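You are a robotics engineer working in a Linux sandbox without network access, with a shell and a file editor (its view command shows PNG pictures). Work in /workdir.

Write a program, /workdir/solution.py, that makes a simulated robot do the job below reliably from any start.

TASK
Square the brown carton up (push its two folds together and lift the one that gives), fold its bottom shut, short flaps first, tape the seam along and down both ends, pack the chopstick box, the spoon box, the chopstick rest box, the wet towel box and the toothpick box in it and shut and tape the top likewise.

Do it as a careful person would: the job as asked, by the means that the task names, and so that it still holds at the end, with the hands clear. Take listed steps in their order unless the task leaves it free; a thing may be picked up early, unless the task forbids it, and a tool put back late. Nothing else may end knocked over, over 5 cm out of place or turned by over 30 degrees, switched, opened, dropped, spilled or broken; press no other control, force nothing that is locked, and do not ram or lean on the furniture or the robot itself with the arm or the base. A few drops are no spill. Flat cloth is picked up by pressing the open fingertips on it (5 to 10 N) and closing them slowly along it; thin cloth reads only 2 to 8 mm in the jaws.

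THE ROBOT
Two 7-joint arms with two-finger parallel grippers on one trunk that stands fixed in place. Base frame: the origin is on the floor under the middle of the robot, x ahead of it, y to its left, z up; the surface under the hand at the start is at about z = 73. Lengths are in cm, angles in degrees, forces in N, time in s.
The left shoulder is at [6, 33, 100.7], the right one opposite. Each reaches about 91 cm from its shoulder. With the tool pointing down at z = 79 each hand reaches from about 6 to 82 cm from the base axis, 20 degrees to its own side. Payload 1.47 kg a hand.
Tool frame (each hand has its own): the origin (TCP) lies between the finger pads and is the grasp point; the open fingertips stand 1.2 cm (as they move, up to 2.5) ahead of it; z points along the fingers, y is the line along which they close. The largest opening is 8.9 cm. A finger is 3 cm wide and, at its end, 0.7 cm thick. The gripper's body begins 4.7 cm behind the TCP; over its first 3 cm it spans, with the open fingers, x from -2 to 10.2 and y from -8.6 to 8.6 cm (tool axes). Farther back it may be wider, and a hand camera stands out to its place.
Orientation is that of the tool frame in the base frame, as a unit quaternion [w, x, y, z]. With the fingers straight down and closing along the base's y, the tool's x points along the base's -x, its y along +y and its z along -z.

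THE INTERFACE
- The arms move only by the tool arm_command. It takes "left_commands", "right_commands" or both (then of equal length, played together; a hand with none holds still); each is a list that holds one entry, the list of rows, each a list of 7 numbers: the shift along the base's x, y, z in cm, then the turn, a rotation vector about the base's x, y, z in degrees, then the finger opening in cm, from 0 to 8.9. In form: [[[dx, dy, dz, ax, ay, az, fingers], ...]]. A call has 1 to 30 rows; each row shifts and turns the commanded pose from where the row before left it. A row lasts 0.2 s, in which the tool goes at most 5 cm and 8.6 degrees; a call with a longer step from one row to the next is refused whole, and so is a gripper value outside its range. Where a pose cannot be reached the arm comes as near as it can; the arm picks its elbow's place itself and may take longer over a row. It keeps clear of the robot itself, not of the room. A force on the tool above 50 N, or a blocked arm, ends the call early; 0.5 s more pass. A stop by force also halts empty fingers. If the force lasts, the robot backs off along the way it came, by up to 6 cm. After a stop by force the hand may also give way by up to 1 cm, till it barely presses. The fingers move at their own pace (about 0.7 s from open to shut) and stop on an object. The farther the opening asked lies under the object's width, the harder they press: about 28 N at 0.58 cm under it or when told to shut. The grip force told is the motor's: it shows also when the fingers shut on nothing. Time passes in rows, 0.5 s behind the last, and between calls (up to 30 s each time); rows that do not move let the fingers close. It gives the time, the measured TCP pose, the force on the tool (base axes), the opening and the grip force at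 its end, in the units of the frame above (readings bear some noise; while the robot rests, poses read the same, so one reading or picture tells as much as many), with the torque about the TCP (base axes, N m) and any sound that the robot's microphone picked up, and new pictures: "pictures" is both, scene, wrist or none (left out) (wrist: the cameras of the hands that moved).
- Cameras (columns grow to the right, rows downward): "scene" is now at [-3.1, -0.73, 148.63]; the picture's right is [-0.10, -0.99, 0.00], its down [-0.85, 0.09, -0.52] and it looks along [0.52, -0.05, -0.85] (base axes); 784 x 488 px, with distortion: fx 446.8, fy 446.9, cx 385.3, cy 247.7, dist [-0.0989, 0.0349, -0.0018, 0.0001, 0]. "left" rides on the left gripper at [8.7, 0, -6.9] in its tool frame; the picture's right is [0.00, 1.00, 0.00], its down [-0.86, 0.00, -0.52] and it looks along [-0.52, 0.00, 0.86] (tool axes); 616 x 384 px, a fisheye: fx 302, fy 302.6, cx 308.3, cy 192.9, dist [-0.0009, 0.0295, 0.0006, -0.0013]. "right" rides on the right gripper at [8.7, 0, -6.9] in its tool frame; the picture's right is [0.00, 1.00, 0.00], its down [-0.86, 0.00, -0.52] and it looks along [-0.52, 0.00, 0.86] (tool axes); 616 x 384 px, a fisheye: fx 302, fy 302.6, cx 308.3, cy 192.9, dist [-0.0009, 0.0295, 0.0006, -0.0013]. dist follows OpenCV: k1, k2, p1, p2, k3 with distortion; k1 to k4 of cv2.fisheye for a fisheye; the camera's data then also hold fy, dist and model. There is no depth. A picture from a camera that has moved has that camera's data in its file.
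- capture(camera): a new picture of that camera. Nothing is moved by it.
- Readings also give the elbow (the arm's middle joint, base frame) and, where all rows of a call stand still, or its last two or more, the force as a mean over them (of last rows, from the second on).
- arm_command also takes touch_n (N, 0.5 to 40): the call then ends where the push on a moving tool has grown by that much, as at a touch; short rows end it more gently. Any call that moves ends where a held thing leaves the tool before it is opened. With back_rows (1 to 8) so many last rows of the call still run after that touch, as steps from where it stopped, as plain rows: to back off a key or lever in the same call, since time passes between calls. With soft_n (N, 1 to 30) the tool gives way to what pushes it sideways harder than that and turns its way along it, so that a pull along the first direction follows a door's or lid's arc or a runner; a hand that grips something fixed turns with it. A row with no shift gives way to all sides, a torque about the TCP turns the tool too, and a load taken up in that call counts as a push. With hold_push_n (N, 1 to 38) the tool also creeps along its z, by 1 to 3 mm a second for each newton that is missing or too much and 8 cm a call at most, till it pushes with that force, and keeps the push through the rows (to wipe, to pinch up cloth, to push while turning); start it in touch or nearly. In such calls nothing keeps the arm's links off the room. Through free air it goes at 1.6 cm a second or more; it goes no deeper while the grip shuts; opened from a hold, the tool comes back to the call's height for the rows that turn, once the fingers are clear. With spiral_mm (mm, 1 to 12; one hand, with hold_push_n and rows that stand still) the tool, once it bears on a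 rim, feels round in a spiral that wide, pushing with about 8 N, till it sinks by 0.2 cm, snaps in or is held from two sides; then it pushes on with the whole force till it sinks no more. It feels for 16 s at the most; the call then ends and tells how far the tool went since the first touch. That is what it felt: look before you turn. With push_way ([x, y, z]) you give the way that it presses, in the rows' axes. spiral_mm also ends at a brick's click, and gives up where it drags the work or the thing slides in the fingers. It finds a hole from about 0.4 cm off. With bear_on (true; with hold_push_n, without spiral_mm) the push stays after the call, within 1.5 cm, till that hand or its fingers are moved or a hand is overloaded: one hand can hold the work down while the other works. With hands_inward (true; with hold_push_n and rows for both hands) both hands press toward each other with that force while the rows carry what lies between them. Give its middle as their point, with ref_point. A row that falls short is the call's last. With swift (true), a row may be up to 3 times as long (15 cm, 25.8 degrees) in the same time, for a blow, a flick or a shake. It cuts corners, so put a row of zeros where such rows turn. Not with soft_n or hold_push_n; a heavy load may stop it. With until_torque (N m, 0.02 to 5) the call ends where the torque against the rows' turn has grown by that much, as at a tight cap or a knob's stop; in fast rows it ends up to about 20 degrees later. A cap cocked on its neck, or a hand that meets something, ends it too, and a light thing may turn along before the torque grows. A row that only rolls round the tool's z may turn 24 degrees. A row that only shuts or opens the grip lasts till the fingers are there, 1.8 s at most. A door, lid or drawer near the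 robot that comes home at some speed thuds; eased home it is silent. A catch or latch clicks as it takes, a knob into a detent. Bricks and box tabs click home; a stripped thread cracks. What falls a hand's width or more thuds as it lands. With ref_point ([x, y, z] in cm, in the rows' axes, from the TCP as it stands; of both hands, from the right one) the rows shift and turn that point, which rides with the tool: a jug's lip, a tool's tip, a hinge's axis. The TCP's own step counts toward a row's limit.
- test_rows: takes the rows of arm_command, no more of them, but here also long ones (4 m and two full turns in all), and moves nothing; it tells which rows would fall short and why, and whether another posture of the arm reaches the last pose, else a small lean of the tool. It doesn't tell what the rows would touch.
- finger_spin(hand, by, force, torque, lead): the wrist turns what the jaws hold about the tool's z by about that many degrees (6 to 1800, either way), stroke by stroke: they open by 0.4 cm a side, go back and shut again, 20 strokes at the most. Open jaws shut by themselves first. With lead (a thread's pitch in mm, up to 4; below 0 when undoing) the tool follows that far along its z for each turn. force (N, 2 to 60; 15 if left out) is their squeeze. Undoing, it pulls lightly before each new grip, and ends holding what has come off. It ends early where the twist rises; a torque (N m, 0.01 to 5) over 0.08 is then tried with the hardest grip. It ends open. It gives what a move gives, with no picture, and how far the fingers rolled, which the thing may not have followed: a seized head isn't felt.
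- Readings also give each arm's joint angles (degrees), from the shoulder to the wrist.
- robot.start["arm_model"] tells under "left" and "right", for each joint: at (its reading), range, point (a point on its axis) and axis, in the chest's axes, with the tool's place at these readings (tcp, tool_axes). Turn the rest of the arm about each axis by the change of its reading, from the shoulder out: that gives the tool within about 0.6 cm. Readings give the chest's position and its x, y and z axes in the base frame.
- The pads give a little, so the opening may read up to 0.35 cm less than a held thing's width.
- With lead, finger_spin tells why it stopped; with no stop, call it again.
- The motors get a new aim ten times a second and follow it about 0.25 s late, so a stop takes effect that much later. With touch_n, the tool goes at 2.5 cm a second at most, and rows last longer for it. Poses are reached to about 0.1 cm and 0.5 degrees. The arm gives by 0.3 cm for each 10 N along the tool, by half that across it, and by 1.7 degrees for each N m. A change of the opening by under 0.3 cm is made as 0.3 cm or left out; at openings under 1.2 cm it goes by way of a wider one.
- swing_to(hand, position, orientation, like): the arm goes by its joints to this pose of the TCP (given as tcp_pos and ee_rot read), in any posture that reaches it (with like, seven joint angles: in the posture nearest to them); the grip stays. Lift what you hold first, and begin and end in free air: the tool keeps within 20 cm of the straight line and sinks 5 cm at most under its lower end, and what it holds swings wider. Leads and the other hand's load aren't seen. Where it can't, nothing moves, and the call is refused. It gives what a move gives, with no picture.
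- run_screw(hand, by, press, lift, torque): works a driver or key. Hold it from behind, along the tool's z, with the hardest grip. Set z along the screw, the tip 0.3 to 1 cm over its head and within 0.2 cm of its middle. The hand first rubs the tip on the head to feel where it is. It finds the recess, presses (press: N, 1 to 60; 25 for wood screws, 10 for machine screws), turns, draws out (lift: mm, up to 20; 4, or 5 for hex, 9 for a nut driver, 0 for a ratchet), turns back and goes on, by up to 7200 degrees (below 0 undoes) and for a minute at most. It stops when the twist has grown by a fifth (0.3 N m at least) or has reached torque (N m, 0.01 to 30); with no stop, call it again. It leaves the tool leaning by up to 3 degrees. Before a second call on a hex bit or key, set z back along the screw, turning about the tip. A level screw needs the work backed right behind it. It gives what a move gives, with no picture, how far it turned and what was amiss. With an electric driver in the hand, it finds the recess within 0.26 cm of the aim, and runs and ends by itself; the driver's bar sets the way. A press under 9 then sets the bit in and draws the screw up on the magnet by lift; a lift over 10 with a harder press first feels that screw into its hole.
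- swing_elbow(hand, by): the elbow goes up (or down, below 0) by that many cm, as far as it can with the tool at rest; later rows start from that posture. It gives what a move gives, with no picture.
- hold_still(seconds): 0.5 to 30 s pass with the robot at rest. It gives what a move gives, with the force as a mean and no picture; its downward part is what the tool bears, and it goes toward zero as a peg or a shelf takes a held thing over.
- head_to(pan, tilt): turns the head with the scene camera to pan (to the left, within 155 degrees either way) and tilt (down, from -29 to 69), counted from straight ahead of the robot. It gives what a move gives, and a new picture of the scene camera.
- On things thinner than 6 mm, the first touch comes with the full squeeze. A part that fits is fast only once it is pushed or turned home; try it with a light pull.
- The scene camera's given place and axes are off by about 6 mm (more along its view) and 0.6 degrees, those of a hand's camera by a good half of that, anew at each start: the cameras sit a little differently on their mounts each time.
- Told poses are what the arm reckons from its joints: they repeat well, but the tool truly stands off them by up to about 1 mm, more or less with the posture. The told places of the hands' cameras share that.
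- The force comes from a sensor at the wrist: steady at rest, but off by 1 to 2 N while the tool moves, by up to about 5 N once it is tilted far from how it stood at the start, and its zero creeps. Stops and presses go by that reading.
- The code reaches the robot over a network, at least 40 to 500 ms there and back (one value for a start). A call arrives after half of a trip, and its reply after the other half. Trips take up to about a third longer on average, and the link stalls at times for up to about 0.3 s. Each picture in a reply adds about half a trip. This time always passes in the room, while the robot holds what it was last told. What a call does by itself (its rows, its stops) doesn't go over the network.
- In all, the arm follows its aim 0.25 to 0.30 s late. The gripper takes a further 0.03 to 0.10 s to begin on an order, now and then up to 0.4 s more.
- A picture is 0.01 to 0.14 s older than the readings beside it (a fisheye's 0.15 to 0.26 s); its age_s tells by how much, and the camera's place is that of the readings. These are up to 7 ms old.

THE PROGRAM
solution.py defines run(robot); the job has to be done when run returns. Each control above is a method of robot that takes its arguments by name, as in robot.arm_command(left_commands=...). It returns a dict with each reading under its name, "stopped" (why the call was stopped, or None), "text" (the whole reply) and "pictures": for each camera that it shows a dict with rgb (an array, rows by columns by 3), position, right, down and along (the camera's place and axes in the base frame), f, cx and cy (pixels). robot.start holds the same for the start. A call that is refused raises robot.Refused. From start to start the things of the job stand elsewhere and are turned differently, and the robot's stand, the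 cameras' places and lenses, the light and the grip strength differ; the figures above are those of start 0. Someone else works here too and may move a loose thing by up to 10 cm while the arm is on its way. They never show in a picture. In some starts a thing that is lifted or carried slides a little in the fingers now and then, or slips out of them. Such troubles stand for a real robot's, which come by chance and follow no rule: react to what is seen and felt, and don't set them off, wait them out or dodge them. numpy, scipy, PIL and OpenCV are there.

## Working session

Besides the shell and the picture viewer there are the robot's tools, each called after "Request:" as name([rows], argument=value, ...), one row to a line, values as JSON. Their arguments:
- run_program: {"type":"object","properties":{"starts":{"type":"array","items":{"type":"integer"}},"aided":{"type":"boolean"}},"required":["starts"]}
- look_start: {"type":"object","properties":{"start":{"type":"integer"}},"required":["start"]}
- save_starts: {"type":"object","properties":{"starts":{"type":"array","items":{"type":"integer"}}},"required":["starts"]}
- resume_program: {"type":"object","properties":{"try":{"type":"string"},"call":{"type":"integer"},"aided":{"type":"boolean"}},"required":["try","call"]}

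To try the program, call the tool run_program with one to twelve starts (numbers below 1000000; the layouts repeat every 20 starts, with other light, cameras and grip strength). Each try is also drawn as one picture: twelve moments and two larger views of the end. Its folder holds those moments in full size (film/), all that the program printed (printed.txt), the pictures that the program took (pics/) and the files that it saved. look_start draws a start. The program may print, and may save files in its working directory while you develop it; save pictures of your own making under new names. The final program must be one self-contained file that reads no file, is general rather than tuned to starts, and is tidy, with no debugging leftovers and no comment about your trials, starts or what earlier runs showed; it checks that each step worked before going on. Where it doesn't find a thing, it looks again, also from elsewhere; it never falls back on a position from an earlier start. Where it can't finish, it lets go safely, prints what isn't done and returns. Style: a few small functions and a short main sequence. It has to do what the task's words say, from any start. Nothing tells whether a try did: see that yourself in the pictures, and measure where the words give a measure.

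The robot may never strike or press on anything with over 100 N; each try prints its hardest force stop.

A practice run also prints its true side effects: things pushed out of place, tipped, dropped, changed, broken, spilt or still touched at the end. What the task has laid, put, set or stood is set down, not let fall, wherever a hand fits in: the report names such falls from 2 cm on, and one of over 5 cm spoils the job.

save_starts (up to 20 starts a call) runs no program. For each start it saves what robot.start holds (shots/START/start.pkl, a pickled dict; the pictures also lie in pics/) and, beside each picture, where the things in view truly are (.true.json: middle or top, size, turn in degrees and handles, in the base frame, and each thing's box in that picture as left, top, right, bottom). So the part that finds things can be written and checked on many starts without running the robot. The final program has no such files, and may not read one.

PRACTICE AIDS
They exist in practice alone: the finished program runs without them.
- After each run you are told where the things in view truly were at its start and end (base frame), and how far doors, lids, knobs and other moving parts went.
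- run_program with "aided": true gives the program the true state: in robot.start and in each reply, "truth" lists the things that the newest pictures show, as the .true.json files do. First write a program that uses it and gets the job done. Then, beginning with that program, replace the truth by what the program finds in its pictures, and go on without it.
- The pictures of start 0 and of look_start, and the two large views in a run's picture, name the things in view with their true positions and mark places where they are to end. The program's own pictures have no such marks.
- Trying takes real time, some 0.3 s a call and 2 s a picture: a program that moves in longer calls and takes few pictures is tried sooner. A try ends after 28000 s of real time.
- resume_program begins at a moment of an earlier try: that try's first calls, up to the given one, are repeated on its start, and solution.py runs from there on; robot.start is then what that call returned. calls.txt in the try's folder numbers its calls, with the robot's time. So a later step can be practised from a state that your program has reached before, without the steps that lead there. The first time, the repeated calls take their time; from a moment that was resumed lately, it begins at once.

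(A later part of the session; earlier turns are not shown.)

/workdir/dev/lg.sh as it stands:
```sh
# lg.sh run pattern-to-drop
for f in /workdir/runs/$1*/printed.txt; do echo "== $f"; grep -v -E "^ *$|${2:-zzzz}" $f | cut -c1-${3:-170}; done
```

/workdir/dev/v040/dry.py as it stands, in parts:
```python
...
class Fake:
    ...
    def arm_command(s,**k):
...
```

Request:
run_program(starts=[43,45,60,61,62,63,66,67,68,69,71,78])

```text
start 43: the program ran to its end; ended at 1098 s after 504 calls; force stops 0; side effects: none; picture: runs/042_start43/film.png
truly, at the start (base frame, cm): brown carton middle [48.9, 5.4, 74.0], turned -89.0 degrees; chopstick box middle [50.2, -46.1, 75.3], turned 1.0 degrees; brown carton inside top [44.5, 5.4, 82.6], turned -89.0 degrees; spoon box middle [37.3, 28.3, 75.6], turned -87.0 degrees; chopstick rest box middle [45.3, 27.9, 75.3], turned -92.0 degrees; wet towel box middle [54.6, 37.0, 75.6], turned 97.0 degrees; toothpick box middle [64.3, 28.9, 75.4], turned 99.0 degrees; brown carton back wall middle [49.2, -11.6, 75.0], turned to 178.0 degrees (shut 90.0, open 0.0); brown carton back bottom flap middle [39.8, -11.7, 75.0], turned to 0.0 degrees (shut 90.0, open 0.0); teal prep board middle [49.6, -4.1, 73.4], turned -89.0 degrees; brown carton back top flap middle [58.6, -11.4, 75.0], turned to 0.0 degrees (shut 90.0, open 0.0); brown carton front bottom flap middle [39.6, 5.3, 74.0], turned to 0.0 degrees (shut 90.0, open 0.0); brown carton left wall middle [48.9, 8.9, 74.7], turned to 2.0 degrees (shut 90.0, open 0.0); brown carton left bottom flap middle [39.9, 8.8, 74.7], turned to 0.0 degrees (shut 90.0, open 0.0); brown carton front top flap middle [58.3, 5.6, 74.0], turned to 0.0 degrees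 (shut 90.0, open 0.0); brown carton left top flap middle [57.9, 9.1, 74.7], turned to 0.0 degrees (shut 90.0, open 0.0)
truly, at the end (base frame, cm): brown carton middle [62.2, -0.2, 79.0], turned -90.0 degrees; brown carton left top flap middle [53.6, 7.7, 83.7], turned to 90.0 degrees (shut 90.0, open 0.0); brown carton right top flap middle [53.4, -8.0, 83.7], turned to 90.0 degrees (shut 90.0, open 0.0); brown carton back top flap middle [49.1, -0.2, 84.1], turned to 90.3 degrees (shut 90.0, open 0.0)
truly, parts that move: brown carton back wall turns from 90 (shut) to 0 (open) degrees: 178 at the start, 45 to 178 on the way, 90.3 at the end; brown carton back bottom flap turns from 90 (shut) to 0 (open) degrees: 0 at the start, 0 to 90.3 on the way, 90 at the end; brown carton back top flap turns from 90 (shut) to 0 (open) degrees: 0 at the start, -1.5 to 90.3 on the way, 90.3 at the end; brown carton front bottom flap turns from 90 (shut) to 0 (open) degrees: 0 at the start, -1.8 to 90.3 on the way, 90 at the end; brown carton left wall turns from 90 (shut) to 0 (open) degrees: 2 at the start, 2 to 135 on the way, 89.7 at the end; brown carton left bottom flap turns from 90 (shut) to 0 (open) degrees: 0 at the start, 0 to 98.7 on the way, 89.7 at the end; brown carton front top flap turns from 90 (shut) to 0 (open) degrees: 0 at the start, -3.2 to 90.3 on the way, 90.3 at the end; brown carton left top flap turns from 90 (shut) to 0 (open) degrees: 0 at the start, 0 to 98.5 on the way, 90 at the end

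start 45: the program ran to its end; ended at 1157 s after 548 calls; force stops 0; side effects: none; picture: runs/042_start45/film.png
truly, at the start (base frame, cm): brown carton middle [44.4, 13.0, 74.0], turned -89.0 degrees; chopstick box middle [49.6, -40.1, 75.3], turned 171.0 degrees; brown carton inside top [39.9, 12.9, 82.6], turned -89.0 degrees; spoon box middle [32.6, 35.7, 75.6], turned -87.0 degrees; chopstick rest box middle [41.5, 42.2, 75.3], turned -94.0 degrees; wet towel box middle [48.6, 36.0, 75.6], turned -88.0 degrees; toothpick box middle [57.7, 40.7, 75.4], turned 3.0 degrees; brown carton back wall middle [44.8, -4.0, 75.0], turned to 178.0 degrees (shut 90.0, open 0.0); brown carton back top flap middle [54.1, -3.8, 75.0], turned to 0.0 degrees (shut 90.0, open 0.0); teal prep board middle [45.1, 3.5, 73.4], turned -89.0 degrees; brown carton back bottom flap middle [35.4, -4.2, 75.0], turned to 0.0 degrees (shut 90.0, open 0.0); brown carton front top flap middle [53.8, 13.2, 74.0], turned to 0.0 degrees (shut 90.0, open 0.0); brown carton left wall middle [44.3, 16.5, 74.7], turned to 2.0 degrees (shut 90.0, open 0.0); brown carton left top flap middle [53.3, 16.7, 74.7], turned to 0.0 degrees (shut 90.0, open 0.0); brown carton front bottom flap middle [35.0, 12.8, 74.0], turned to 0.0 degrees (shut 90.0, open 0.0); brown carton left bottom flap middle [35.3, 16.3, 74.7], turned to 0.0 degrees (shut 90.0, open 0.0)
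truly, at the end (base frame, cm): brown carton middle [62.2, 0.0, 79.0], turned -89.0 degrees; chopstick box middle [49.7, -39.1, 75.3], turned 174.0 degrees; brown carton inside top [53.5, -0.1, 74.6], turned -89.0 degrees; spoon box middle [32.6, 35.7, 75.6], turned -87.0 degrees; chopstick rest box middle [41.5, 42.2, 75.3], turned -94.0 degrees; wet towel box middle [48.6, 36.1, 75.6], turned -88.0 degrees; toothpick box middle [57.7, 40.7, 75.4], turned 3.0 degrees; brown carton right top flap middle [53.6, -12.1, 88.0], turned to 1.4 degrees (shut 90.0, open 0.0); brown carton left top flap middle [53.4, 12.0, 88.0], turned to 1.4 degrees (shut 90.0, open 0.0); brown carton back top flap middle [44.9, -0.1, 88.4], turned to 1.2 degrees (shut 90.0, open 0.0)
truly, parts that move: brown carton back wall turns from 90 (shut) to 0 (open) degrees: 178 at the start, 45 to 178 on the way, 90.1 at the end; brown carton back top flap turns from 90 (shut) to 0 (open) degrees: 0 at the start, 0 to 6.3 on the way, 1.2 at the end; brown carton back bottom flap turns from 90 (shut) to 0 (open) degrees: 0 at the start, 0 to 90.3 on the way, 90.1 at the end; brown carton front top flap turns from 90 (shut) to 0 (open) degrees: 0 at the start, -1.9 to 4.1 on the way, -1.5 at the end; brown carton left wall turns from 90 (shut) to 0 (open) degrees: 2 at the start, 2 to 135 on the way, 89.9 at the end; brown carton left top flap turns from 90 (shut) to 0 (open) degrees: 0 at the start, 0 to 3.8 on the way, 1.4 at the end; brown carton front bottom flap turns from 90 (shut) to 0 (open) degrees: 0 at the start, -0.5 to 90.3 on the way, 90.1 at the end; brown carton left bottom flap turns from 90 (shut) to 0 (open) degrees: 0 at the start, 0 to 96.9 on the way, 89.8 at the end

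start 60: the program ran to its end; ended at 1132 s after 627 calls; force stops 1, the hardest at 50 N; side effects: none; picture: runs/042_start60/film.png
truly, at the start (base frame, cm): brown carton middle [43.6, 10.5, 74.0], turned -90.0 degrees; chopstick box middle [47.3, -44.6, 75.3], turned 166.0 degrees; brown carton inside top [39.1, 10.6, 82.6], turned -90.0 degrees; spoon box middle [32.3, 33.6, 75.6], turned -88.0 degrees; chopstick rest box middle [40.3, 33.1, 75.3], turned -93.0 degrees; wet towel box middle [48.4, 36.7, 75.6], turned 74.0 degrees; toothpick box middle [59.9, 30.8, 75.4], turned -14.0 degrees; brown carton back wall middle [43.5, -6.4, 75.0], turned to 178.0 degrees (shut 90.0, open 0.0); brown carton back top flap middle [52.9, -6.5, 75.0], turned to 0.0 degrees (shut 90.0, open 0.0); teal prep board middle [44.1, 1.0, 73.4], turned -90.0 degrees; brown carton back bottom flap middle [34.2, -6.4, 75.0], turned to 0.0 degrees (shut 90.0, open 0.0); brown carton front top flap middle [53.0, 10.5, 74.0], turned to 0.0 degrees (shut 90.0, open 0.0); brown carton left wall middle [43.6, 14.1, 74.7], turned to 2.0 degrees (shut 90.0, open 0.0); brown carton left top flap middle [52.6, 14.0, 74.7], turned to 0.0 degrees (shut 90.0, open 0.0); brown carton front bottom flap middle [34.2, 10.6, 74.0], turned to 0.0 degrees (shut 90.0, open 0.0); brown carton left bottom flap middle [34.6, 14.1, 74.7], turned to 0.0 degrees (shut 90.0, open 0.0)
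truly, at the end (base frame, cm): brown carton middle [61.4, 0.0, 79.0], turned -90.0 degrees; chopstick box middle [59.2, -0.1, 76.0], turned -90.0 degrees; brown carton inside top [52.8, 0.0, 74.6], turned -90.0 degrees; spoon box middle [46.8, 4.2, 76.3], turned -90.0 degrees; chopstick rest box middle [41.6, 32.9, 75.3], turned -94.0 degrees; wet towel box middle [49.1, 36.6, 75.6], turned 80.0 degrees; toothpick box middle [59.9, 30.8, 75.4], turned -14.0 degrees; brown carton left top flap middle [52.8, 12.1, 88.0], turned to 1.4 degrees (shut 90.0, open 0.0); brown carton right top flap middle [52.7, -12.1, 88.0], turned to 1.3 degrees (shut 90.0, open 0.0); brown carton back top flap middle [44.1, 0.0, 88.4], turned to -0.2 degrees (shut 90.0, open 0.0)
truly, parts that move: brown carton back wall turns from 90 (shut) to 0 (open) degrees: 178 at the start, 45 to 178 on the way, 90.1 at the end; brown carton back top flap turns from 90 (shut) to 0 (open) degrees: 0 at the start, -0.2 to 5.1 on the way, -0.2 at the end; brown carton back bottom flap turns from 90 (shut) to 0 (open) degrees: 0 at the start, 0 to 90.3 on the way, 90 at the end; brown carton front top flap turns from 90 (shut) to 0 (open) degrees: 0 at the start, -0.5 to 3.9 on the way, -0.5 at the end; brown carton left wall turns from 90 (shut) to 0 (open) degrees: 2 at the start, 2 to 135 on the way, 89.9 at the end; brown carton left top flap turns from 90 (shut) to 0 (open) degrees: 0 at the start, 0 to 3.6 on the way, 1.4 at the end; brown carton front bottom flap turns from 90 (shut) to 0 (open) degrees: 0 at the start, -1.5 to 90.3 on the way, 90 at the end; brown carton left bottom flap turns from 90 (shut) to 0 (open) degrees: 0 at the start, 0 to 97.2 on the way, 89.8 at the end

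start 61: the program ran to its end; ended at 1321 s after 576 calls; force stops 0; side effects: none; picture: runs/042_start61/film.png
truly, at the start (base frame, cm): brown carton middle [65.5, 10.5, 74.0], turned -90.0 degrees; chopstick box middle [70.1, -44.4, 75.3], turned 146.0 degrees; brown carton inside top [61.0, 10.6, 82.6], turned -90.0 degrees; spoon box middle [54.4, 33.6, 75.6], turned -88.0 degrees; chopstick rest box middle [62.4, 33.1, 75.3], turned -93.0 degrees; wet towel box middle [70.4, 33.5, 75.6], turned -89.0 degrees; toothpick box middle [78.6, 37.1, 75.4], turned -168.0 degrees; brown carton back bottom flap middle [56.0, -6.4, 75.0], turned to 0.0 degrees (shut 90.0, open 0.0); brown carton right bottom flap middle [56.3, -9.9, 74.3], turned to -0.0 degrees (shut 90.0, open 0.0); brown carton back wall middle [65.3, -6.4, 75.0], turned to 178.0 degrees (shut 90.0, open 0.0); brown carton front bottom flap middle [56.1, 10.6, 74.0], turned to 0.0 degrees (shut 90.0, open 0.0); teal prep board middle [65.9, 1.0, 73.4], turned -90.0 degrees; brown carton left bottom flap middle [56.5, 14.1, 74.7], turned to 0.0 degrees (shut 90.0, open 0.0); brown carton back top flap middle [74.7, -6.5, 75.0], turned to 0.0 degrees (shut 90.0, open 0.0); red tape gun middle [65.5, -28.4, 76.7], turned 0.0 degrees; brown carton left wall middle [65.5, 14.1, 74.7], turned to 2.0 degrees (shut 90.0, open 0.0)
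truly, at the end (base frame, cm): brown carton middle [68.6, 0.0, 79.0], turned -90.0 degrees
truly, parts that move: brown carton back bottom flap turns from 90 (shut) to 0 (open) degrees: 0 at the start, 0 to 90.3 on the way, 90 at the end; brown carton right bottom flap turns from 90 (shut) to 0 (open) degrees: -0 at the start, -0 to 98.4 on the way, 89.7 at the end; brown carton back wall turns from 90 (shut) to 0 (open) degrees: 178 at the start, 45 to 178 on the way, 90.2 at the end; brown carton front bottom flap turns from 90 (shut) to 0 (open) degrees: 0 at the start, -1.3 to 90.3 on the way, 90 at the end; brown carton left bottom flap turns from 90 (shut) to 0 (open) degrees: 0 at the start, 0 to 96.6 on the way, 89.7 at the end; brown carton back top flap turns from 90 (shut) to 0 (open) degrees: 0 at the start, -1.4 to 90.3 on the way, 90.3 at the end; brown carton left wall turns from 90 (shut) to 0 (open) degrees: 2 at the start, 2 to 135 on the way, 89.8 at the end; brown carton right wall turns from 90 (shut) to 0 (open) degrees: 2 at the start, 2 to 93.7 on the way, 89.8 at the end

start 62: the program ran to its end; ended at 1151 s after 532 calls; force stops 0; side effects: none; picture: runs/042_start62/film.png
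truly, at the start (base frame, cm): brown carton middle [43.9, 4.3, 74.0], turned -89.0 degrees; chopstick box middle [45.4, -47.2, 75.3], turned 1.0 degrees; brown carton inside top [39.4, 4.2, 82.6], turned -89.0 degrees; spoon box middle [33.0, 26.3, 75.6], turned -92.0 degrees; chopstick rest box middle [40.5, 27.8, 75.3], turned -86.0 degrees; wet towel box middle [48.1, 27.4, 75.6], turned -88.0 degrees; toothpick box middle [59.4, 29.4, 75.4], turned 145.0 degrees; brown carton back wall middle [44.2, -12.7, 75.0], turned to 178.0 degrees (shut 90.0, open 0.0); brown carton back top flap middle [53.6, -12.5, 75.0], turned to 0.0 degrees (shut 90.0, open 0.0); teal prep board middle [44.6, -5.2, 73.4], turned -89.0 degrees; brown carton back bottom flap middle [34.8, -12.9, 75.0], turned to 0.0 degrees (shut 90.0, open 0.0); brown carton front top flap middle [53.3, 4.5, 74.0], turned to 0.0 degrees (shut 90.0, open 0.0); brown carton left wall middle [43.8, 7.8, 74.7], turned to 2.0 degrees (shut 90.0, open 0.0); brown carton front bottom flap middle [34.5, 4.1, 74.0], turned to 0.0 degrees (shut 90.0, open 0.0); brown carton left top flap middle [52.8, 8.0, 74.7], turned to 0.0 degrees (shut 90.0, open 0.0); brown carton left bottom flap middle [34.8, 7.6, 74.7], turned to 0.0 degrees (shut 90.0, open 0.0)
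truly, at the end (base frame, cm): brown carton middle [62.0, -0.2, 79.0], turned -91.0 degrees; brown carton right top flap middle [53.2, -8.0, 83.7], turned to 90.0 degrees (shut 90.0, open 0.0); brown carton left top flap middle [53.5, 7.8, 83.7], turned to 90.0 degrees (shut 90.0, open 0.0); brown carton back top flap middle [49.0, -0.1, 84.1], turned to 90.3 degrees (shut 90.0, open 0.0)
truly, parts that move: brown carton back wall turns from 90 (shut) to 0 (open) degrees: 178 at the start, 45 to 178 on the way, 90.2 at the end; brown carton back top flap turns from 90 (shut) to 0 (open) degrees: 0 at the start, -1.4 to 90.3 on the way, 90.3 at the end; brown carton back bottom flap turns from 90 (shut) to 0 (open) degrees: 0 at the start, 0 to 90.3 on the way, 90 at the end; brown carton front top flap turns from 90 (shut) to 0 (open) degrees: 0 at the start, -3.1 to 90.3 on the way, 90.3 at the end; brown carton left wall turns from 90 (shut) to 0 (open) degrees: 2 at the start, 2 to 135 on the way, 89.8 at the end; brown carton front bottom flap turns from 90 (shut) to 0 (open) degrees: 0 at the start, -1.4 to 90.3 on the way, 90 at the end; brown carton left top flap turns from 90 (shut) to 0 (open) degrees: 0 at the start, 0 to 96.2 on the way, 90 at the end; brown carton left bottom flap turns from 90 (shut) to 0 (open) degrees: 0 at the start, 0 to 95.7 on the way, 89.7 at the end

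start 63: the program ran to its end; ended at 1143 s after 550 calls; force stops 0; side effects: none; picture: runs/042_start63/film.png
truly, at the start (base frame, cm): brown carton middle [48.9, 5.4, 74.0], turned -89.0 degrees; chopstick box middle [50.2, -46.1, 75.3], turned 1.0 degrees; brown carton inside top [44.5, 5.4, 82.6], turned -89.0 degrees; spoon box middle [37.3, 28.3, 75.6], turned -87.0 degrees; chopstick rest box middle [45.3, 27.9, 75.3], turned -92.0 degrees; wet towel box middle [54.6, 37.0, 75.6], turned 97.0 degrees; toothpick box middle [64.3, 28.9, 75.4], turned 99.0 degrees; brown carton back wall middle [49.2, -11.6, 75.0], turned to 178.0 degrees (shut 90.0, open 0.0); brown carton back bottom flap middle [39.8, -11.7, 75.0], turned to 0.0 degrees (shut 90.0, open 0.0); teal prep board middle [49.6, -4.1, 73.4], turned -89.0 degrees; brown carton back top flap middle [58.6, -11.4, 75.0], turned to 0.0 degrees (shut 90.0, open 0.0); brown carton front bottom flap middle [39.6, 5.3, 74.0], turned to 0.0 degrees (shut 90.0, open 0.0); brown carton left wall middle [48.9, 8.9, 74.7], turned to 2.0 degrees (shut 90.0, open 0.0); brown carton left bottom flap middle [39.9, 8.8, 74.7], turned to 0.0 degrees (shut 90.0, open 0.0); brown carton front top flap middle [58.3, 5.6, 74.0], turned to 0.0 degrees (shut 90.0, open 0.0); brown carton left top flap middle [57.9, 9.1, 74.7], turned to 0.0 degrees (shut 90.0, open 0.0)
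truly, at the end (base frame, cm): brown carton middle [62.4, -0.2, 79.0], turned -90.0 degrees; brown carton right top flap middle [53.7, -8.1, 83.7], turned to 90.0 degrees (shut 90.0, open 0.0); brown carton left top flap middle [53.8, 7.7, 83.7], turned to 90.0 degrees (shut 90.0, open 0.0); brown carton back top flap middle [49.4, -0.2, 84.1], turned to 90.3 degrees (shut 90.0, open 0.0)
truly, parts that move: brown carton back wall turns from 90 (shut) to 0 (open) degrees: 178 at the start, 45 to 178 on the way, 90.2 at the end; brown carton back bottom flap turns from 90 (shut) to 0 (open) degrees: 0 at the start, 0 to 90.3 on the way, 90 at the end; brown carton back top flap turns from 90 (shut) to 0 (open) degrees: 0 at the start, -1.5 to 90.3 on the way, 90.3 at the end; brown carton front bottom flap turns from 90 (shut) to 0 (open) degrees: 0 at the start, -1.5 to 90.3 on the way, 90 at the end; brown carton left wall turns from 90 (shut) to 0 (open) degrees: 2 at the start, 2 to 135 on the way, 89.8 at the end; brown carton left bottom flap turns from 90 (shut) to 0 (open) degrees: 0 at the start, 0 to 99.5 on the way, 89.7 at the end; brown carton front top flap turns from 90 (shut) to 0 (open) degrees: 0 at the start, -2.8 to 90.3 on the way, 90.3 at the end; brown carton left top flap turns from 90 (shut) to 0 (open) degrees: 0 at the start, 0 to 98.1 on the way, 90 at the end

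start 66: the program ran to its end; ended at 1185 s after 508 calls; force stops 0; side effects: none; picture: runs/042_start66/film.png
truly, at the start (base frame, cm): brown carton middle [49.4, 21.0, 74.0], turned -90.0 degrees; chopstick box middle [58.1, -32.2, 75.3], turned 169.0 degrees; brown carton inside top [44.9, 21.0, 82.6], turned -90.0 degrees; spoon box middle [35.0, 48.2, 75.6], turned 82.0 degrees; chopstick rest box middle [46.6, 51.3, 75.3], turned -176.0 degrees; wet towel box middle [66.4, 50.3, 75.6], turned 169.0 degrees; toothpick box middle [64.2, 39.1, 75.4], turned -149.0 degrees; brown carton back wall middle [49.3, 4.0, 75.0], turned to 178.0 degrees (shut 90.0, open 0.0); brown carton back top flap middle [58.7, 4.0, 75.0], turned to 0.0 degrees (shut 90.0, open 0.0); brown carton back bottom flap middle [39.9, 4.1, 75.0], turned to 0.0 degrees (shut 90.0, open 0.0); teal prep board middle [49.8, 11.5, 73.4], turned -90.0 degrees; red tape gun middle [49.5, -18.0, 76.7], turned 0.0 degrees; brown carton front top flap middle [58.8, 20.9, 74.0], turned to 0.0 degrees (shut 90.0, open 0.0); brown carton front bottom flap middle [40.0, 21.1, 74.0], turned to 0.0 degrees (shut 90.0, open 0.0); brown carton left wall middle [49.4, 24.5, 74.7], turned to 2.0 degrees (shut 90.0, open 0.0); brown carton left top flap middle [58.4, 24.5, 74.7], turned to 0.0 degrees (shut 90.0, open 0.0)
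truly, at the end (base frame, cm): brown carton middle [62.5, 5.9, 79.0], turned -85.0 degrees; brown carton left top flap middle [53.1, 12.9, 83.7], turned to 90.0 degrees (shut 90.0, open 0.0); brown carton back top flap middle [49.5, 4.7, 84.1], turned to 90.3 degrees (shut 90.0, open 0.0); brown carton left wall middle [52.7, 17.2, 79.0], turned to 89.9 degrees (shut 90.0, open 0.0)
truly, parts that move: brown carton back wall turns from 90 (shut) to 0 (open) degrees: 178 at the start, 45 to 178 on the way, 90.1 at the end; brown carton back top flap turns from 90 (shut) to 0 (open) degrees: 0 at the start, -1.1 to 90.3 on the way, 90.3 at the end; brown carton back bottom flap turns from 90 (shut) to 0 (open) degrees: 0 at the start, 0 to 90.3 on the way, 90 at the end; brown carton front top flap turns from 90 (shut) to 0 (open) degrees: 0 at the start, -2.1 to 90.3 on the way, 90.3 at the end; brown carton front bottom flap turns from 90 (shut) to 0 (open) degrees: 0 at the start, -0.8 to 90.3 on the way, 90 at the end; brown carton left wall turns from 90 (shut) to 0 (open) degrees: 2 at the start, 2 to 135 on the way, 89.9 at the end; brown carton left top flap turns from 90 (shut) to 0 (open) degrees: 0 at the start, 0 to 96.6 on the way, 90 at the end; brown carton right wall turns from 90 (shut) to 0 (open) degrees: 2 at the start, 2 to 93.7 on the way, 89.9 at the end

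start 67: the program ran to its end; ended at 1061 s after 497 calls; force stops 0; side effects: none; picture: runs/042_start67/film.png
truly, at the start (base frame, cm): brown carton middle [44.7, 4.0, 74.0], turned -89.0 degrees; chopstick box middle [41.0, -51.3, 75.3], turned -162.0 degrees; brown carton inside top [40.3, 4.0, 82.6], turned -89.0 degrees; spoon box middle [30.0, 33.5, 75.6], turned 100.0 degrees; chopstick rest box middle [41.2, 26.5, 75.3], turned -92.0 degrees; wet towel box middle [52.2, 27.4, 75.6], turned -111.0 degrees; toothpick box middle [63.3, 28.4, 75.3], turned 174.0 degrees; brown carton back bottom flap middle [35.5, -13.1, 75.0], turned to 0.0 degrees (shut 90.0, open 0.0); brown carton back wall middle [44.9, -13.0, 75.0], turned to 178.0 degrees (shut 90.0, open 0.0); teal prep board middle [45.3, -5.5, 73.4], turned -89.0 degrees; brown carton front bottom flap middle [35.4, 3.9, 74.0], turned to 0.0 degrees (shut 90.0, open 0.0); brown carton left bottom flap middle [35.7, 7.4, 74.7], turned to 0.0 degrees (shut 90.0, open 0.0); brown carton left wall middle [44.7, 7.5, 74.7], turned to 2.0 degrees (shut 90.0, open 0.0); brown carton back top flap middle [54.3, -12.9, 75.0], turned to 0.0 degrees (shut 90.0, open 0.0); brown carton front top flap middle [54.1, 4.1, 74.0], turned to 0.0 degrees (shut 90.0, open 0.0); brown carton left top flap middle [53.7, 7.6, 74.7], turned to 0.0 degrees (shut 90.0, open 0.0)
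truly, at the end (base frame, cm): brown carton middle [61.9, -0.2, 79.0], turned -91.0 degrees; brown carton right top flap middle [53.0, -7.9, 83.7], turned to 90.0 degrees (shut 90.0, open 0.0); brown carton left top flap middle [53.4, 7.8, 83.7], turned to 90.0 degrees (shut 90.0, open 0.0); brown carton back top flap middle [48.8, 0.1, 84.1], turned to 90.3 degrees (shut 90.0, open 0.0)
truly, parts that move: brown carton back bottom flap turns from 90 (shut) to 0 (open) degrees: 0 at the start, 0 to 90.3 on the way, 90 at the end; brown carton back wall turns from 90 (shut) to 0 (open) degrees: 178 at the start, 45 to 178 on the way, 90.1 at the end; brown carton front bottom flap turns from 90 (shut) to 0 (open) degrees: 0 at the start, -1.3 to 90.3 on the way, 90 at the end; brown carton left bottom flap turns from 90 (shut) to 0 (open) degrees: 0 at the start, 0 to 97.2 on the way, 89.7 at the end; brown carton left wall turns from 90 (shut) to 0 (open) degrees: 2 at the start, 2 to 135 on the way, 89.9 at the end; brown carton back top flap turns from 90 (shut) to 0 (open) degrees: 0 at the start, -1.8 to 90.3 on the way, 90.3 at the end; brown carton front top flap turns from 90 (shut) to 0 (open) degrees: 0 at the start, -2.9 to 90.3 on the way, 90.3 at the end; brown carton left top flap turns from 90 (shut) to 0 (open) degrees: 0 at the start, 0 to 97.8 on the way, 90 at the end

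start 68: the program ran to its end; ended at 1048 s after 500 calls; force stops 0; side effects: none; picture: runs/042_start68/film.png
truly, at the start (base frame, cm): brown carton middle [37.9, 12.5, 74.0], turned -90.0 degrees; chopstick box middle [38.5, -39.0, 75.3], turned 0.0 degrees; brown carton inside top [33.4, 12.5, 82.6], turned -90.0 degrees; spoon box middle [26.5, 35.5, 75.6], turned -88.0 degrees; chopstick rest box middle [34.5, 35.0, 75.3], turned -93.0 degrees; wet towel box middle [42.5, 35.5, 75.6], turned -89.0 degrees; toothpick box middle [53.8, 29.0, 75.4], turned 80.0 degrees; brown carton back top flap middle [47.3, -4.5, 75.0], turned to 0.0 degrees (shut 90.0, open 0.0); brown carton back wall middle [37.9, -4.5, 75.0], turned to 178.0 degrees (shut 90.0, open 0.0); teal prep board middle [38.4, 3.0, 73.4], turned -90.0 degrees; brown carton front top flap middle [47.3, 12.5, 74.0], turned to 0.0 degrees (shut 90.0, open 0.0); brown carton left top flap middle [46.9, 16.0, 74.7], turned to 0.0 degrees (shut 90.0, open 0.0); brown carton back bottom flap middle [28.5, -4.5, 75.0], turned to 0.0 degrees (shut 90.0, open 0.0); brown carton left wall middle [37.9, 16.0, 74.7], turned to 2.0 degrees (shut 90.0, open 0.0); carton leaflet middle [73.4, 6.6, 86.3], turned -83.0 degrees; brown carton front bottom flap middle [28.5, 12.5, 74.0], turned to 0.0 degrees (shut 90.0, open 0.0)
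truly, at the end (base frame, cm): brown carton middle [55.8, 0.1, 79.0], turned -89.0 degrees; brown carton left top flap middle [47.0, 7.9, 83.7], turned to 90.0 degrees (shut 90.0, open 0.0); brown carton right top flap middle [47.2, -7.8, 83.7], turned to 90.0 degrees (shut 90.0, open 0.0); brown carton back top flap middle [42.7, 0.0, 84.1], turned to 90.3 degrees (shut 90.0, open 0.0); brown carton left wall middle [47.0, 12.2, 79.0], turned to 89.9 degrees (shut 90.0, open 0.0); brown carton right wall middle [47.2, -12.1, 79.0], turned to 89.9 degrees (shut 90.0, open 0.0); red tape gun middle [39.0, -25.9, 76.7], turned 1.0 degrees
truly, parts that move: brown carton back top flap turns from 90 (shut) to 0 (open) degrees: 0 at the start, -1.5 to 90.3 on the way, 90.3 at the end; brown carton back wall turns from 90 (shut) to 0 (open) degrees: 178 at the start, 45 to 178 on the way, 90.1 at the end; brown carton front top flap turns from 90 (shut) to 0 (open) degrees: 0 at the start, -2.5 to 90.3 on the way, 90.2 at the end; brown carton left top flap turns from 90 (shut) to 0 (open) degrees: 0 at the start, 0 to 97.4 on the way, 90 at the end; brown carton back bottom flap turns from 90 (shut) to 0 (open) degrees: 0 at the start, 0 to 90.3 on the way, 90 at the end; brown carton left wall turns from 90 (shut) to 0 (open) degrees: 2 at the start, 2 to 135 on the way, 89.9 at the end; brown carton front bottom flap turns from 90 (shut) to 0 (open) degrees: 0 at the start, -1.7 to 90.3 on the way, 90 at the end; brown carton right wall turns from 90 (shut) to 0 (open) degrees: 2 at the start, 2 to 93.7 on the way, 89.9 at the end

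start 69: the program ran to its end; ended at 1077 s after 496 calls; force stops 0; side effects: none; picture: runs/042_start69/film.png
truly, at the start (base frame, cm): brown carton middle [39.9, 9.4, 74.0], turned -91.0 degrees; chopstick box middle [40.9, -45.3, 75.3], turned -178.0 degrees; brown carton inside top [35.5, 9.5, 82.6], turned -91.0 degrees; spoon box middle [27.7, 40.7, 75.6], turned -82.0 degrees; chopstick rest box middle [31.3, 27.6, 75.3], turned -169.0 degrees; wet towel box middle [39.4, 40.8, 75.6], turned 87.0 degrees; toothpick box middle [57.6, 27.8, 75.4], turned -117.0 degrees; brown carton back wall middle [39.6, -7.6, 75.0], turned to 178.0 degrees (shut 90.0, open 0.0); brown carton back bottom flap middle [30.2, -7.4, 75.0], turned to 0.0 degrees (shut 90.0, open 0.0); brown carton back top flap middle [48.9, -7.8, 75.0], turned to 0.0 degrees (shut 90.0, open 0.0); teal prep board middle [40.2, -0.1, 73.4], turned -91.0 degrees; brown carton left wall middle [40.0, 12.9, 74.7], turned to 2.0 degrees (shut 90.0, open 0.0); brown carton front bottom flap middle [30.5, 9.6, 74.0], turned to 0.0 degrees (shut 90.0, open 0.0); brown carton front top flap middle [49.3, 9.2, 74.0], turned to 0.0 degrees (shut 90.0, open 0.0); brown carton left bottom flap middle [31.0, 13.1, 74.7], turned to 0.0 degrees (shut 90.0, open 0.0); brown carton left top flap middle [49.0, 12.7, 74.7], turned to 0.0 degrees (shut 90.0, open 0.0)
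truly, at the end (base frame, cm): brown carton middle [57.1, 0.0, 79.0], turned -91.0 degrees; brown carton right top flap middle [48.2, -7.7, 83.7], turned to 90.0 degrees (shut 90.0, open 0.0); brown carton left top flap middle [48.5, 8.0, 83.7], turned to 90.0 degrees (shut 90.0, open 0.0); brown carton back top flap middle [44.0, 0.2, 84.1], turned to 90.3 degrees (shut 90.0, open 0.0); brown carton right wall middle [48.2, -12.0, 79.0], turned to 89.8 degrees (shut 90.0, open 0.0); brown carton left wall middle [48.6, 12.3, 79.0], turned to 89.8 degrees (shut 90.0, open 0.0); red tape gun middle [39.8, -29.4, 76.7], turned -1.0 degrees
truly, parts that move: brown carton back wall turns from 90 (shut) to 0 (open) degrees: 178 at the start, 45 to 178 on the way, 90.2 at the end; brown carton back bottom flap turns from 90 (shut) to 0 (open) degrees: 0 at the start, 0 to 90.3 on the way, 90 at the end; brown carton back top flap turns from 90 (shut) to 0 (open) degrees: 0 at the start, -1.5 to 90.3 on the way, 90.3 at the end; brown carton left wall turns from 90 (shut) to 0 (open) degrees: 2 at the start, 2 to 135 on the way, 89.8 at the end; brown carton front bottom flap turns from 90 (shut) to 0 (open) degrees: 0 at the start, -1.5 to 90.3 on the way, 90 at the end; brown carton front top flap turns from 90 (shut) to 0 (open) degrees: 0 at the start, -2.5 to 90.3 on the way, 90.3 at the end; brown carton left bottom flap turns from 90 (shut) to 0 (open) degrees: 0 at the start, 0 to 95.8 on the way, 89.7 at the end; brown carton left top flap turns from 90 (shut) to 0 (open) degrees: 0 at the start, 0 to 96.3 on the way, 90 at the end

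start 71: the program ran to its end; ended at 1032 s after 506 calls; force stops 0; side effects: none; picture: runs/042_start71/film.png
truly, at the start (base frame, cm): brown carton middle [40.1, 17.2, 74.0], turned -90.0 degrees; chopstick box middle [40.9, -34.3, 75.3], turned 0.0 degrees; brown carton inside top [35.7, 17.1, 82.6], turned -90.0 degrees; spoon box middle [28.7, 40.1, 75.6], turned -88.0 degrees; chopstick rest box middle [36.7, 39.6, 75.3], turned -93.0 degrees; wet towel box middle [44.7, 40.2, 75.6], turned -89.0 degrees; toothpick box middle [54.7, 41.2, 75.4], turned 71.0 degrees; brown carton back top flap middle [49.6, 0.2, 75.0], turned to 0.0 degrees (shut 90.0, open 0.0); teal prep board middle [40.7, 7.7, 73.4], turned -90.0 degrees; brown carton back wall middle [40.2, 0.2, 75.0], turned to 178.0 degrees (shut 90.0, open 0.0); brown carton front top flap middle [49.5, 17.2, 74.0], turned to 0.0 degrees (shut 90.0, open 0.0); brown carton left top flap middle [49.1, 20.7, 74.7], turned to 0.0 degrees (shut 90.0, open 0.0); brown carton left wall middle [40.1, 20.7, 74.7], turned to 2.0 degrees (shut 90.0, open 0.0); brown carton back bottom flap middle [30.8, 0.1, 75.0], turned to 0.0 degrees (shut 90.0, open 0.0); brown carton front bottom flap middle [30.7, 17.1, 74.0], turned to 0.0 degrees (shut 90.0, open 0.0); brown carton left bottom flap middle [31.1, 20.6, 74.7], turned to 0.0 degrees (shut 90.0, open 0.0)
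truly, at the end (base frame, cm): brown carton middle [58.3, 3.9, 79.0], turned -87.0 degrees; brown carton left top flap middle [49.2, 11.4, 83.7], turned to 90.0 degrees (shut 90.0, open 0.0); brown carton back top flap middle [45.2, 3.3, 84.1], turned to 90.3 degrees (shut 90.0, open 0.0); brown carton right top flap middle [50.0, -4.4, 83.7], turned to 90.0 degrees (shut 90.0, open 0.0); brown carton left wall middle [49.0, 15.7, 79.0], turned to 89.9 degrees (shut 90.0, open 0.0); red tape gun middle [41.2, -22.0, 76.7], turned 2.0 degrees; brown carton front top flap middle [53.9, 3.7, 84.1], turned to 90.3 degrees (shut 90.0, open 0.0)
truly, parts that move: brown carton back top flap turns from 90 (shut) to 0 (open) degrees: 0 at the start, -1.1 to 90.3 on the way, 90.3 at the end; brown carton back wall turns from 90 (shut) to 0 (open) degrees: 178 at the start, 45 to 178 on the way, 90.1 at the end; brown carton front top flap turns from 90 (shut) to 0 (open) degrees: 0 at the start, -3.1 to 90.3 on the way, 90.3 at the end; brown carton left top flap turns from 90 (shut) to 0 (open) degrees: 0 at the start, 0 to 95.7 on the way, 90 at the end; brown carton left wall turns from 90 (shut) to 0 (open) degrees: 2 at the start, 2 to 135 on the way, 89.9 at the end; brown carton back bottom flap turns from 90 (shut) to 0 (open) degrees: 0 at the start, -3.3 to 90.3 on the way, 90 at the end; brown carton front bottom flap turns from 90 (shut) to 0 (open) degrees: 0 at the start, -4 to 90.3 on the way, 90 at the end; brown carton left bottom flap turns from 90 (shut) to 0 (open) degrees: 0 at the start, 0 to 94.9 on the way, 89.7 at the end

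start 78: the program ran to its end; ended at 1323 s after 573 calls; force stops 0; side effects: none; picture: runs/042_start78/film.png
truly, at the start (base frame, cm): brown carton middle [64.4, 13.6, 74.0], turned -90.0 degrees; chopstick box middle [70.1, -42.5, 75.2], turned 5.0 degrees; brown carton inside top [59.9, 13.7, 82.6], turned -90.0 degrees; spoon box middle [53.3, 36.7, 75.6], turned -88.0 degrees; chopstick rest box middle [61.3, 36.2, 75.3], turned -93.0 degrees; wet towel box middle [69.3, 36.6, 75.6], turned -89.0 degrees; toothpick box middle [77.3, 38.9, 75.4], turned 167.0 degrees; brown carton back bottom flap middle [54.9, -3.3, 75.0], turned to 0.0 degrees (shut 90.0, open 0.0); brown carton right bottom flap middle [55.2, -6.8, 74.3], turned to -0.0 degrees (shut 90.0, open 0.0); brown carton back wall middle [64.3, -3.3, 75.0], turned to 178.0 degrees (shut 90.0, open 0.0); brown carton front bottom flap middle [55.0, 13.7, 74.0], turned to 0.0 degrees (shut 90.0, open 0.0); teal prep board middle [64.8, 4.1, 73.4], turned -90.0 degrees; brown carton left bottom flap middle [55.4, 17.2, 74.7], turned to 0.0 degrees (shut 90.0, open 0.0); brown carton back top flap middle [73.6, -3.4, 75.0], turned to 0.0 degrees (shut 90.0, open 0.0); brown carton left wall middle [64.4, 17.2, 74.7], turned to 2.0 degrees (shut 90.0, open 0.0); red tape gun middle [64.4, -25.3, 76.7], turned 0.0 degrees
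truly, at the end (base frame, cm): brown carton middle [66.3, -0.1, 79.0], turned -91.0 degrees; brown carton left top flap middle [57.7, 7.8, 83.7], turned to 90.0 degrees (shut 90.0, open 0.0); brown carton right top flap middle [57.5, -7.9, 83.7], turned to 90.0 degrees (shut 90.0, open 0.0)
truly, parts that move: brown carton back bottom flap turns from 90 (shut) to 0 (open) degrees: 0 at the start, 0 to 90.3 on the way, 90 at the end; brown carton right bottom flap turns from 90 (shut) to 0 (open) degrees: -0 at the start, -0 to 96.9 on the way, 89.7 at the end; brown carton back wall turns from 90 (shut) to 0 (open) degrees: 178 at the start, 45 to 178 on the way, 90.2 at the end; brown carton front bottom flap turns from 90 (shut) to 0 (open) degrees: 0 at the start, -1 to 90.3 on the way, 90 at the end; brown carton left bottom flap turns from 90 (shut) to 0 (open) degrees: 0 at the start, 0 to 96.5 on the way, 89.7 at the end; brown carton back top flap turns from 90 (shut) to 0 (open) degrees: 0 at the start, -0.6 to 90.3 on the way, 90.3 at the end; brown carton left wall turns from 90 (shut) to 0 (open) degrees: 2 at the start, 2 to 135 on the way, 89.8 at the end; brown carton right top flap turns from 90 (shut) to 0 (open) degrees: -0 at the start, -0 to 96.7 on the way, 90 at the end
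```

```bash
cd /workdir; cat > dev/tri.sh <<'EOF'
grep -E '^[a-z_]+: |SHORT|Stopped|packed and taped|Error|REFUSED' /workdir/runs/$1_start*/printed.txt | grep -v -E ':(left|right)_' | sed -E 's/.*_start([0-9]+).printed.txt:/\1 /' | cut -c1-${2:-130} | uniq -c
EOF
sh dev/tri.sh 042; sh dev/lg.sh 042_start45 'both|squeeze|swing|board |press|find |STOP' 150 | sed -n '/area/,$p' | head -24
```

```text
      1 43 The carton is packed and taped.
      8 45 pack: the chopstick box does not go in
      1 45 Stopped, as pack failed 8 times. Not done: packing the chopstick box, packing the spoon box, packing the chopstick rest box, pa
      4 60 pack: something was in the way of the chopstick rest box
      1 60 pack: stopped in row 4 (left hand): the force on the tool passed its limit at 50 N (the readings are from after the stop); the 
      3 60 pack: something was in the way of the chopstick rest box
      1 60 Stopped, as pack failed 8 times. Not done: packing the chopstick rest box, packing the wet towel box, packing the toothpick box
      1 61 pack: stopped in row 4 (right hand): the held thing left the tool; the commanded pose is now the measured one
      1 61   633 SHORT [ 30. -27. 119.] 45.27980994640297 0.11453936006194837 [-8.5, 53.4, -8.9, 20.1, 7.6, 106.4, 21.5] t: 633.1
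      1 61 pack: stopped in row 15 (left hand): the held thing left the tool; the commanded pose is now the measured one
      1 61 The carton is packed and taped.
      1 62 pack: something was in the way of the chopstick rest box
      1 62 The carton is packed and taped.
      1 63 seal: stopped in row 4 (right hand): the held thing left the tool; the commanded pose is now the measured one
      1 63 The carton is packed and taped.
      1 66 The carton is packed and taped.
      1 67 The carton is packed and taped.
      1 68 The carton is packed and taped.
      1 69 The carton is packed and taped.
      1 71 The carton is packed and taped.
      1 78 pack: something was in the way of the wet towel box
      1 78 The carton is packed and taped.
  564 area chopstick box [np.float32(0.0)]
  570 survey BOXES[0] [ 49.7 -40. ] -8.3 q 0.70 err None
  572 bare chopstick box 0.0
  578 grip r[ 49.7 -40.   76.9]F[-1  0  0]w4.2
  591 set down 11.35 r[55.6 -0.8 89. ]F[-1  0 -2]w4.2
pack: the chopstick box does not go in
  612 survey HALF_SHUT [58.1  0.2] 1.6 q 0.27 err None
  616 survey HALF_SHUT [54.2  0.1] 0.4 q 0.55 err None
  619 area chopstick box [np.float32(0.0), np.float32(0.0)]
  648 survey BOXES[0] [ 49.7 -39.9] -8.0 q 0.70 err None
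  651 bare chopstick box 0.0
  656 grip r[ 49.7 -39.9  76.9]F[-1  0  0]w4.2
  670 set down 11.07 r[55.2 -0.3 88.8]F[-1  0 -3]w4.2
pack: the chopstick box does not go in
  691 survey HALF_SHUT [58.4  0.1] 1.7 q 0.29 err None
  695 survey HALF_SHUT [54.5  0. ] 0.7 q 0.55 err None
  698 area chopstick box [np.float32(0.0), np.float32(0.0), np.float32(0.0)]
  722 survey BOXES[0] [ 49.8 -39.7] -7.7 q 0.74 err None
  724 bare chopstick box 0.0
  730 grip r[ 49.8 -39.6  76.9]F[-2  1  2]w4.2
  743 set down 11.18 r[55.6 -1.2 88.9]F[-1  0 -2]w4.2
pack: the chopstick box does not go in
  770 survey HALF_SHUT [58.1  0.1] 1.7 q 0.35 err None
  774 survey HALF_SHUT [54.6  0. ] 0.7 q 0.54 err None
```

```bash
cd /workdir && grep -n -E 'touch_n.{0,4}4' runs/042_start45/calls.txt | head -8 | cut -c1-330; awk '$0 ~ / 5(8[5-9]|9[0-3])\.[0-9]/' runs/042_start45/calls.txt | cut -c1-260 | head -8; grep -E 'set down' runs/042_start45/printed.txt | cut -c1-100; sh dev/lg.sh 042_start60 'both|squeeze|swing|board |press|find |STOP|area|HALF' 150 | sed -n '/BOXES.2/,$p' | head -24
```

```text
274 591.4 s arm_command
  591 set down 11.35 r[55.6 -0.8 89. ]F[-1  0 -2]w4.2
  670 set down 11.07 r[55.2 -0.3 88.8]F[-1  0 -3]w4.2
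  743 set down 11.18 r[55.6 -1.2 88.9]F[-1  0 -2]w4.2
  824 set down 11.15 r[55.6 -0.8 88.8]F[-1  0 -2]w4.2
  901 set down 11.38 r[55.8 -0.5 89.1]F[-1  0 -2]w4.2
  984 set down 11.3 r[55.7 -1.1 89. ]F[-1  0 -2]w4.2
 1062 set down 11.23 r[55.6 -0.8 88.9]F[-1  0 -2]w4.2
 1142 set down 11.19 r[55.7 -0.5 88.9]F[ 0  0 -2]w4.2
  633 survey BOXES[2] [40.7 33. ] 87.2 q 0.36 err None
  636 survey BOXES[2] [40.4 33. ] 87.9 q 0.87 err None
  639 bare chopstick rest box 5.0
  644 survey BOXES[2] [40.6 33. ] 87.8 q 0.38 err None
  646 survey BOXES[2] [40.5 33. ] 87.1 q 0.88 err None
  650 bare chopstick rest box 0.0
  672 room l[40.6 33.  79.3]F[-2  0  8]w1.5
pack: something was in the way of the chopstick rest box
  704 survey BOXES[2] [40.7 33. ] 87.6 q 0.36 err None
  706 survey BOXES[2] [40.4 33. ] 88.0 q 0.91 err None
  711 bare chopstick rest box 6.0
  715 survey BOXES[2] [40.7 33. ] 87.7 q 0.37 err None
  718 survey BOXES[2] [40.5 33. ] 86.9 q 0.87 err None
  722 bare chopstick rest box 1.0
  736 room l[40.6 32.9 79.3]F[-2  0  8]w1.4
pack: something was in the way of the chopstick rest box
  761 survey BOXES[2] [40.6 33. ] 87.2 q 0.48 err None
  763 survey BOXES[2] [40.5 33. ] 87.6 q 0.95 err None
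  767 bare chopstick rest box 6.0
  771 survey BOXES[2] [40.7 33. ] 87.6 q 0.37 err None
  774 survey BOXES[2] [40.5 33. ] 86.8 q 0.88 err None
  778 bare chopstick rest box 0.0
  793 room l[40.4 33.  79.3]F[-6  0 10]w1.6
pack: something was in the way of the chopstick rest box
```

View /workdir/runs/042_start45/film.png

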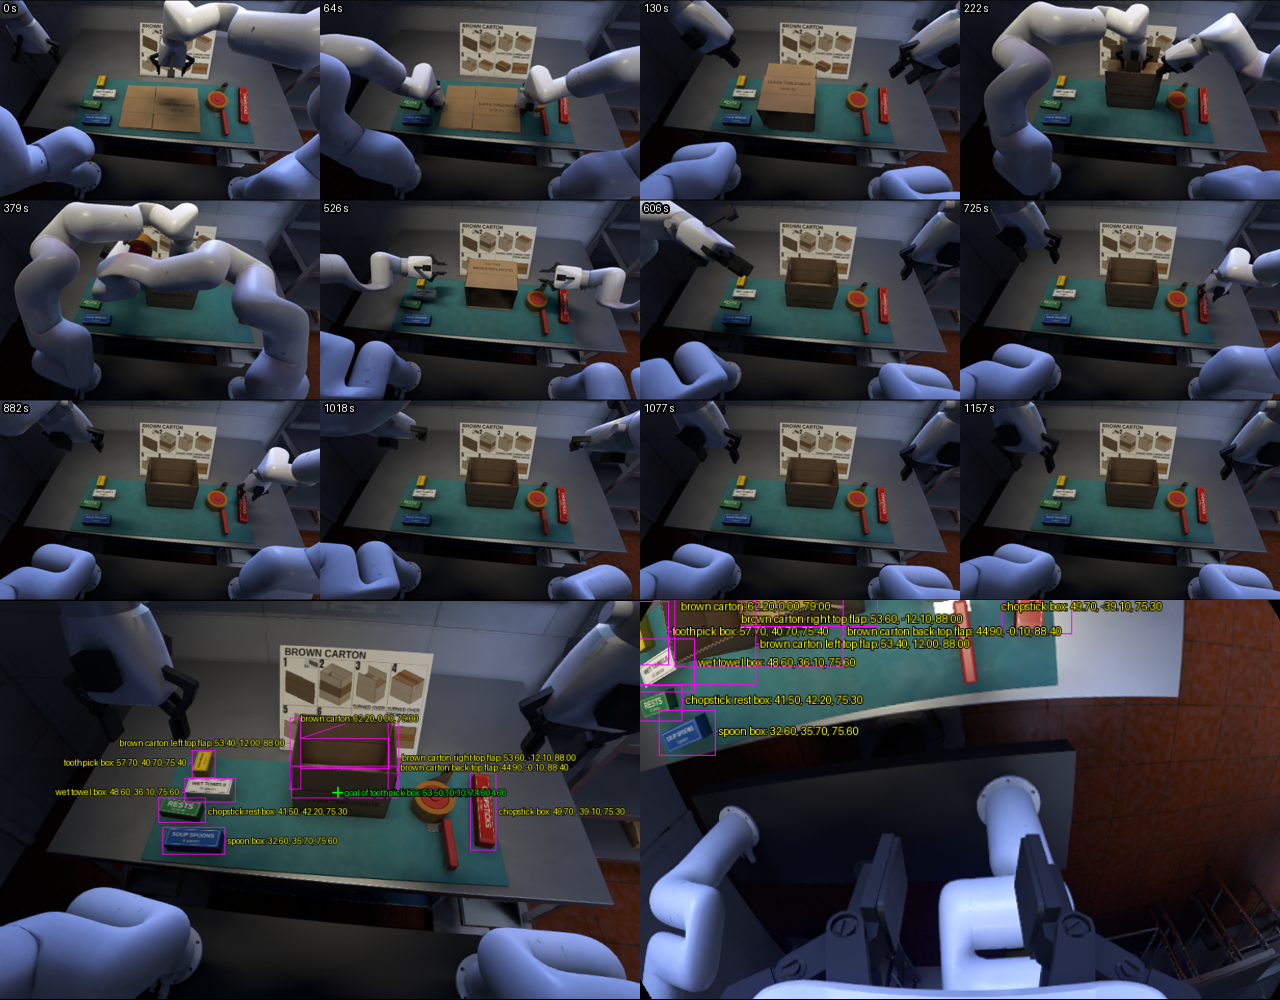

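```bash
cd /workdir && sed -n 266,277p runs/042_start45/calls.txt; grep -n -E ' (6[5-7][0-9])\.[0-9] s' runs/042_start60/calls.txt | head -24 | cut -d: -f2 | tr '\n' ';'; sh dev/lg.sh 042_start60 'both|squeeze|swing|board |find |area|HALF|survey|bare' 150 | sed -n '/room/,$p' | head -24; grep -E 'area|HALF|swing' runs/042_start45/printed.txt | awk '$1>540 && $1<580' | cut -c1-120
```

```text
266 569.9 s hold_still
267 570.1 s capture
268 572.5 s arm_command
269 572.8 s capture
270 576.1 s arm_command
271 577.8 s arm_command
272 579.3 s arm_command
273 584.4 s arm_command
274 591.4 s arm_command
275 597.3 s arm_command
276 600.8 s arm_command
277 602.4 s arm_command
311 650.2 s arm_command;312 650.3 s capture;313 653.2 s arm_command;314 654.1 s arm_command;315 655.5 s arm_command;316 658.3 s arm_command;317 659.1 s arm_command;318 660.0 s arm_command;319 660.8 s arm_command;320 661.6 s arm_command;321 662.5 s arm_command;322 663.3 s arm_command;323 664.1 s arm_command;324 664.9 s arm_command;325 665.8 s arm_command;326 666.6 s arm_command;327 671.6 s arm_command;328 674.4 s arm_command;329 674.5 s capture;330 675.6 s swing_to;331 678.6 s arm_command;332 679.7 s hold_still;333 679.9 s capture;  672 room l[40.6 33.  79.3]F[-2  0  8]w1.5
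pack: something was in the way of the chopstick rest box
  731 press left 7 [6.3 0.2]
  736 room l[40.6 32.9 79.3]F[-2  0  8]w1.4
pack: something was in the way of the chopstick rest box
  788 press left 7 [6.1 0.2]
  793 room l[40.4 33.  79.3]F[-6  0 10]w1.6
pack: something was in the way of the chopstick rest box
  854 press left 7 [6.1 0.2]
  859 room l[40.3 32.9 79.3]F[-6  0 10]w1.5
pack: something was in the way of the chopstick rest box
  923 press left 7 [5.3 0.3]
  924 STOP stopped in row 4 (left hand): the force on the tool passed its limit at 50 N (the readings
pack: stopped in row 4 (left hand): the force on the tool passed its limit at 50 N (the readings are from after the stop); the commanded pose is now t
  995 press left 7 [5.5 0.3]
 1000 room l[40.2 33.  79.3]F[-7  0 13]w1.6
pack: something was in the way of the chopstick rest box
 1059 press left 7 [7.2 0.3]
 1064 room l[41.  32.9 79.3]F[-7  1 12]w1.6
pack: something was in the way of the chopstick rest box
 1123 press left 7 [7.2 0.3]
 1128 room l[41.9 32.9 79.3]F[-4  2 10]w1.5
pack: something was in the way of the chopstick rest box
Stopped, as pack failed 8 times. Not done: packing the chopstick rest box, packing the wet towel box, packing the toothpick box, folding the top, tapi
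  550 find HALF_SHUT [55.  -0.5] 0.0 q 0.51 err None
  550 swing right 7.6 [ 20. -48.  -2. 125.  -9.  81.  18.]
  557 survey HALF_SHUT [57.9  0.2] 1.7 q 0.32 err None
  561 survey HALF_SHUT [54.5  0.1] 0.3 q 0.54 err None
  564 area chopstick box [np.float32(0.0)]
  564 swing right 7.5 [ -7. -49.  11. 125.   8.  80.   2.]
```

```bash
cd /workdir && cp solution.py /tmp/sol_042.py && cat > solution.py <<'EOF'
import numpy as np
def run(robot):
    s=robot.start; print(s['right_tcp_pos'],s['right_ee_rot'],s['right_contact_force'],s['right_joint angles'])
    rows=[[0,0,-.5,0,0,0,0]]*12+[[0,-1.1/17,-8/17,0,0,0,0]]*17
    r=robot.arm_command(right_commands=[rows],touch_n=4)
    print(r['text'][:700])
    for i in range(4):
        r=robot.capture(camera='right')
        print([(t['name'],t['centre'],t['yaw'],t['tilt']) for t in r['truth'] if 'chopstick box' in t['name']])
        r=robot.arm_command(right_commands=[[[0,0,-.45,-2.8,0,0,0]]*2],touch_n=4)
        print(r['stopped'],r['right_tcp_pos'],r['right_ee_rot'],r['right_contact_force'],r['right_torque'])
        if r['stopped']: break
    robot.capture(camera='scene')
EOF
```

```text
(no output)
```

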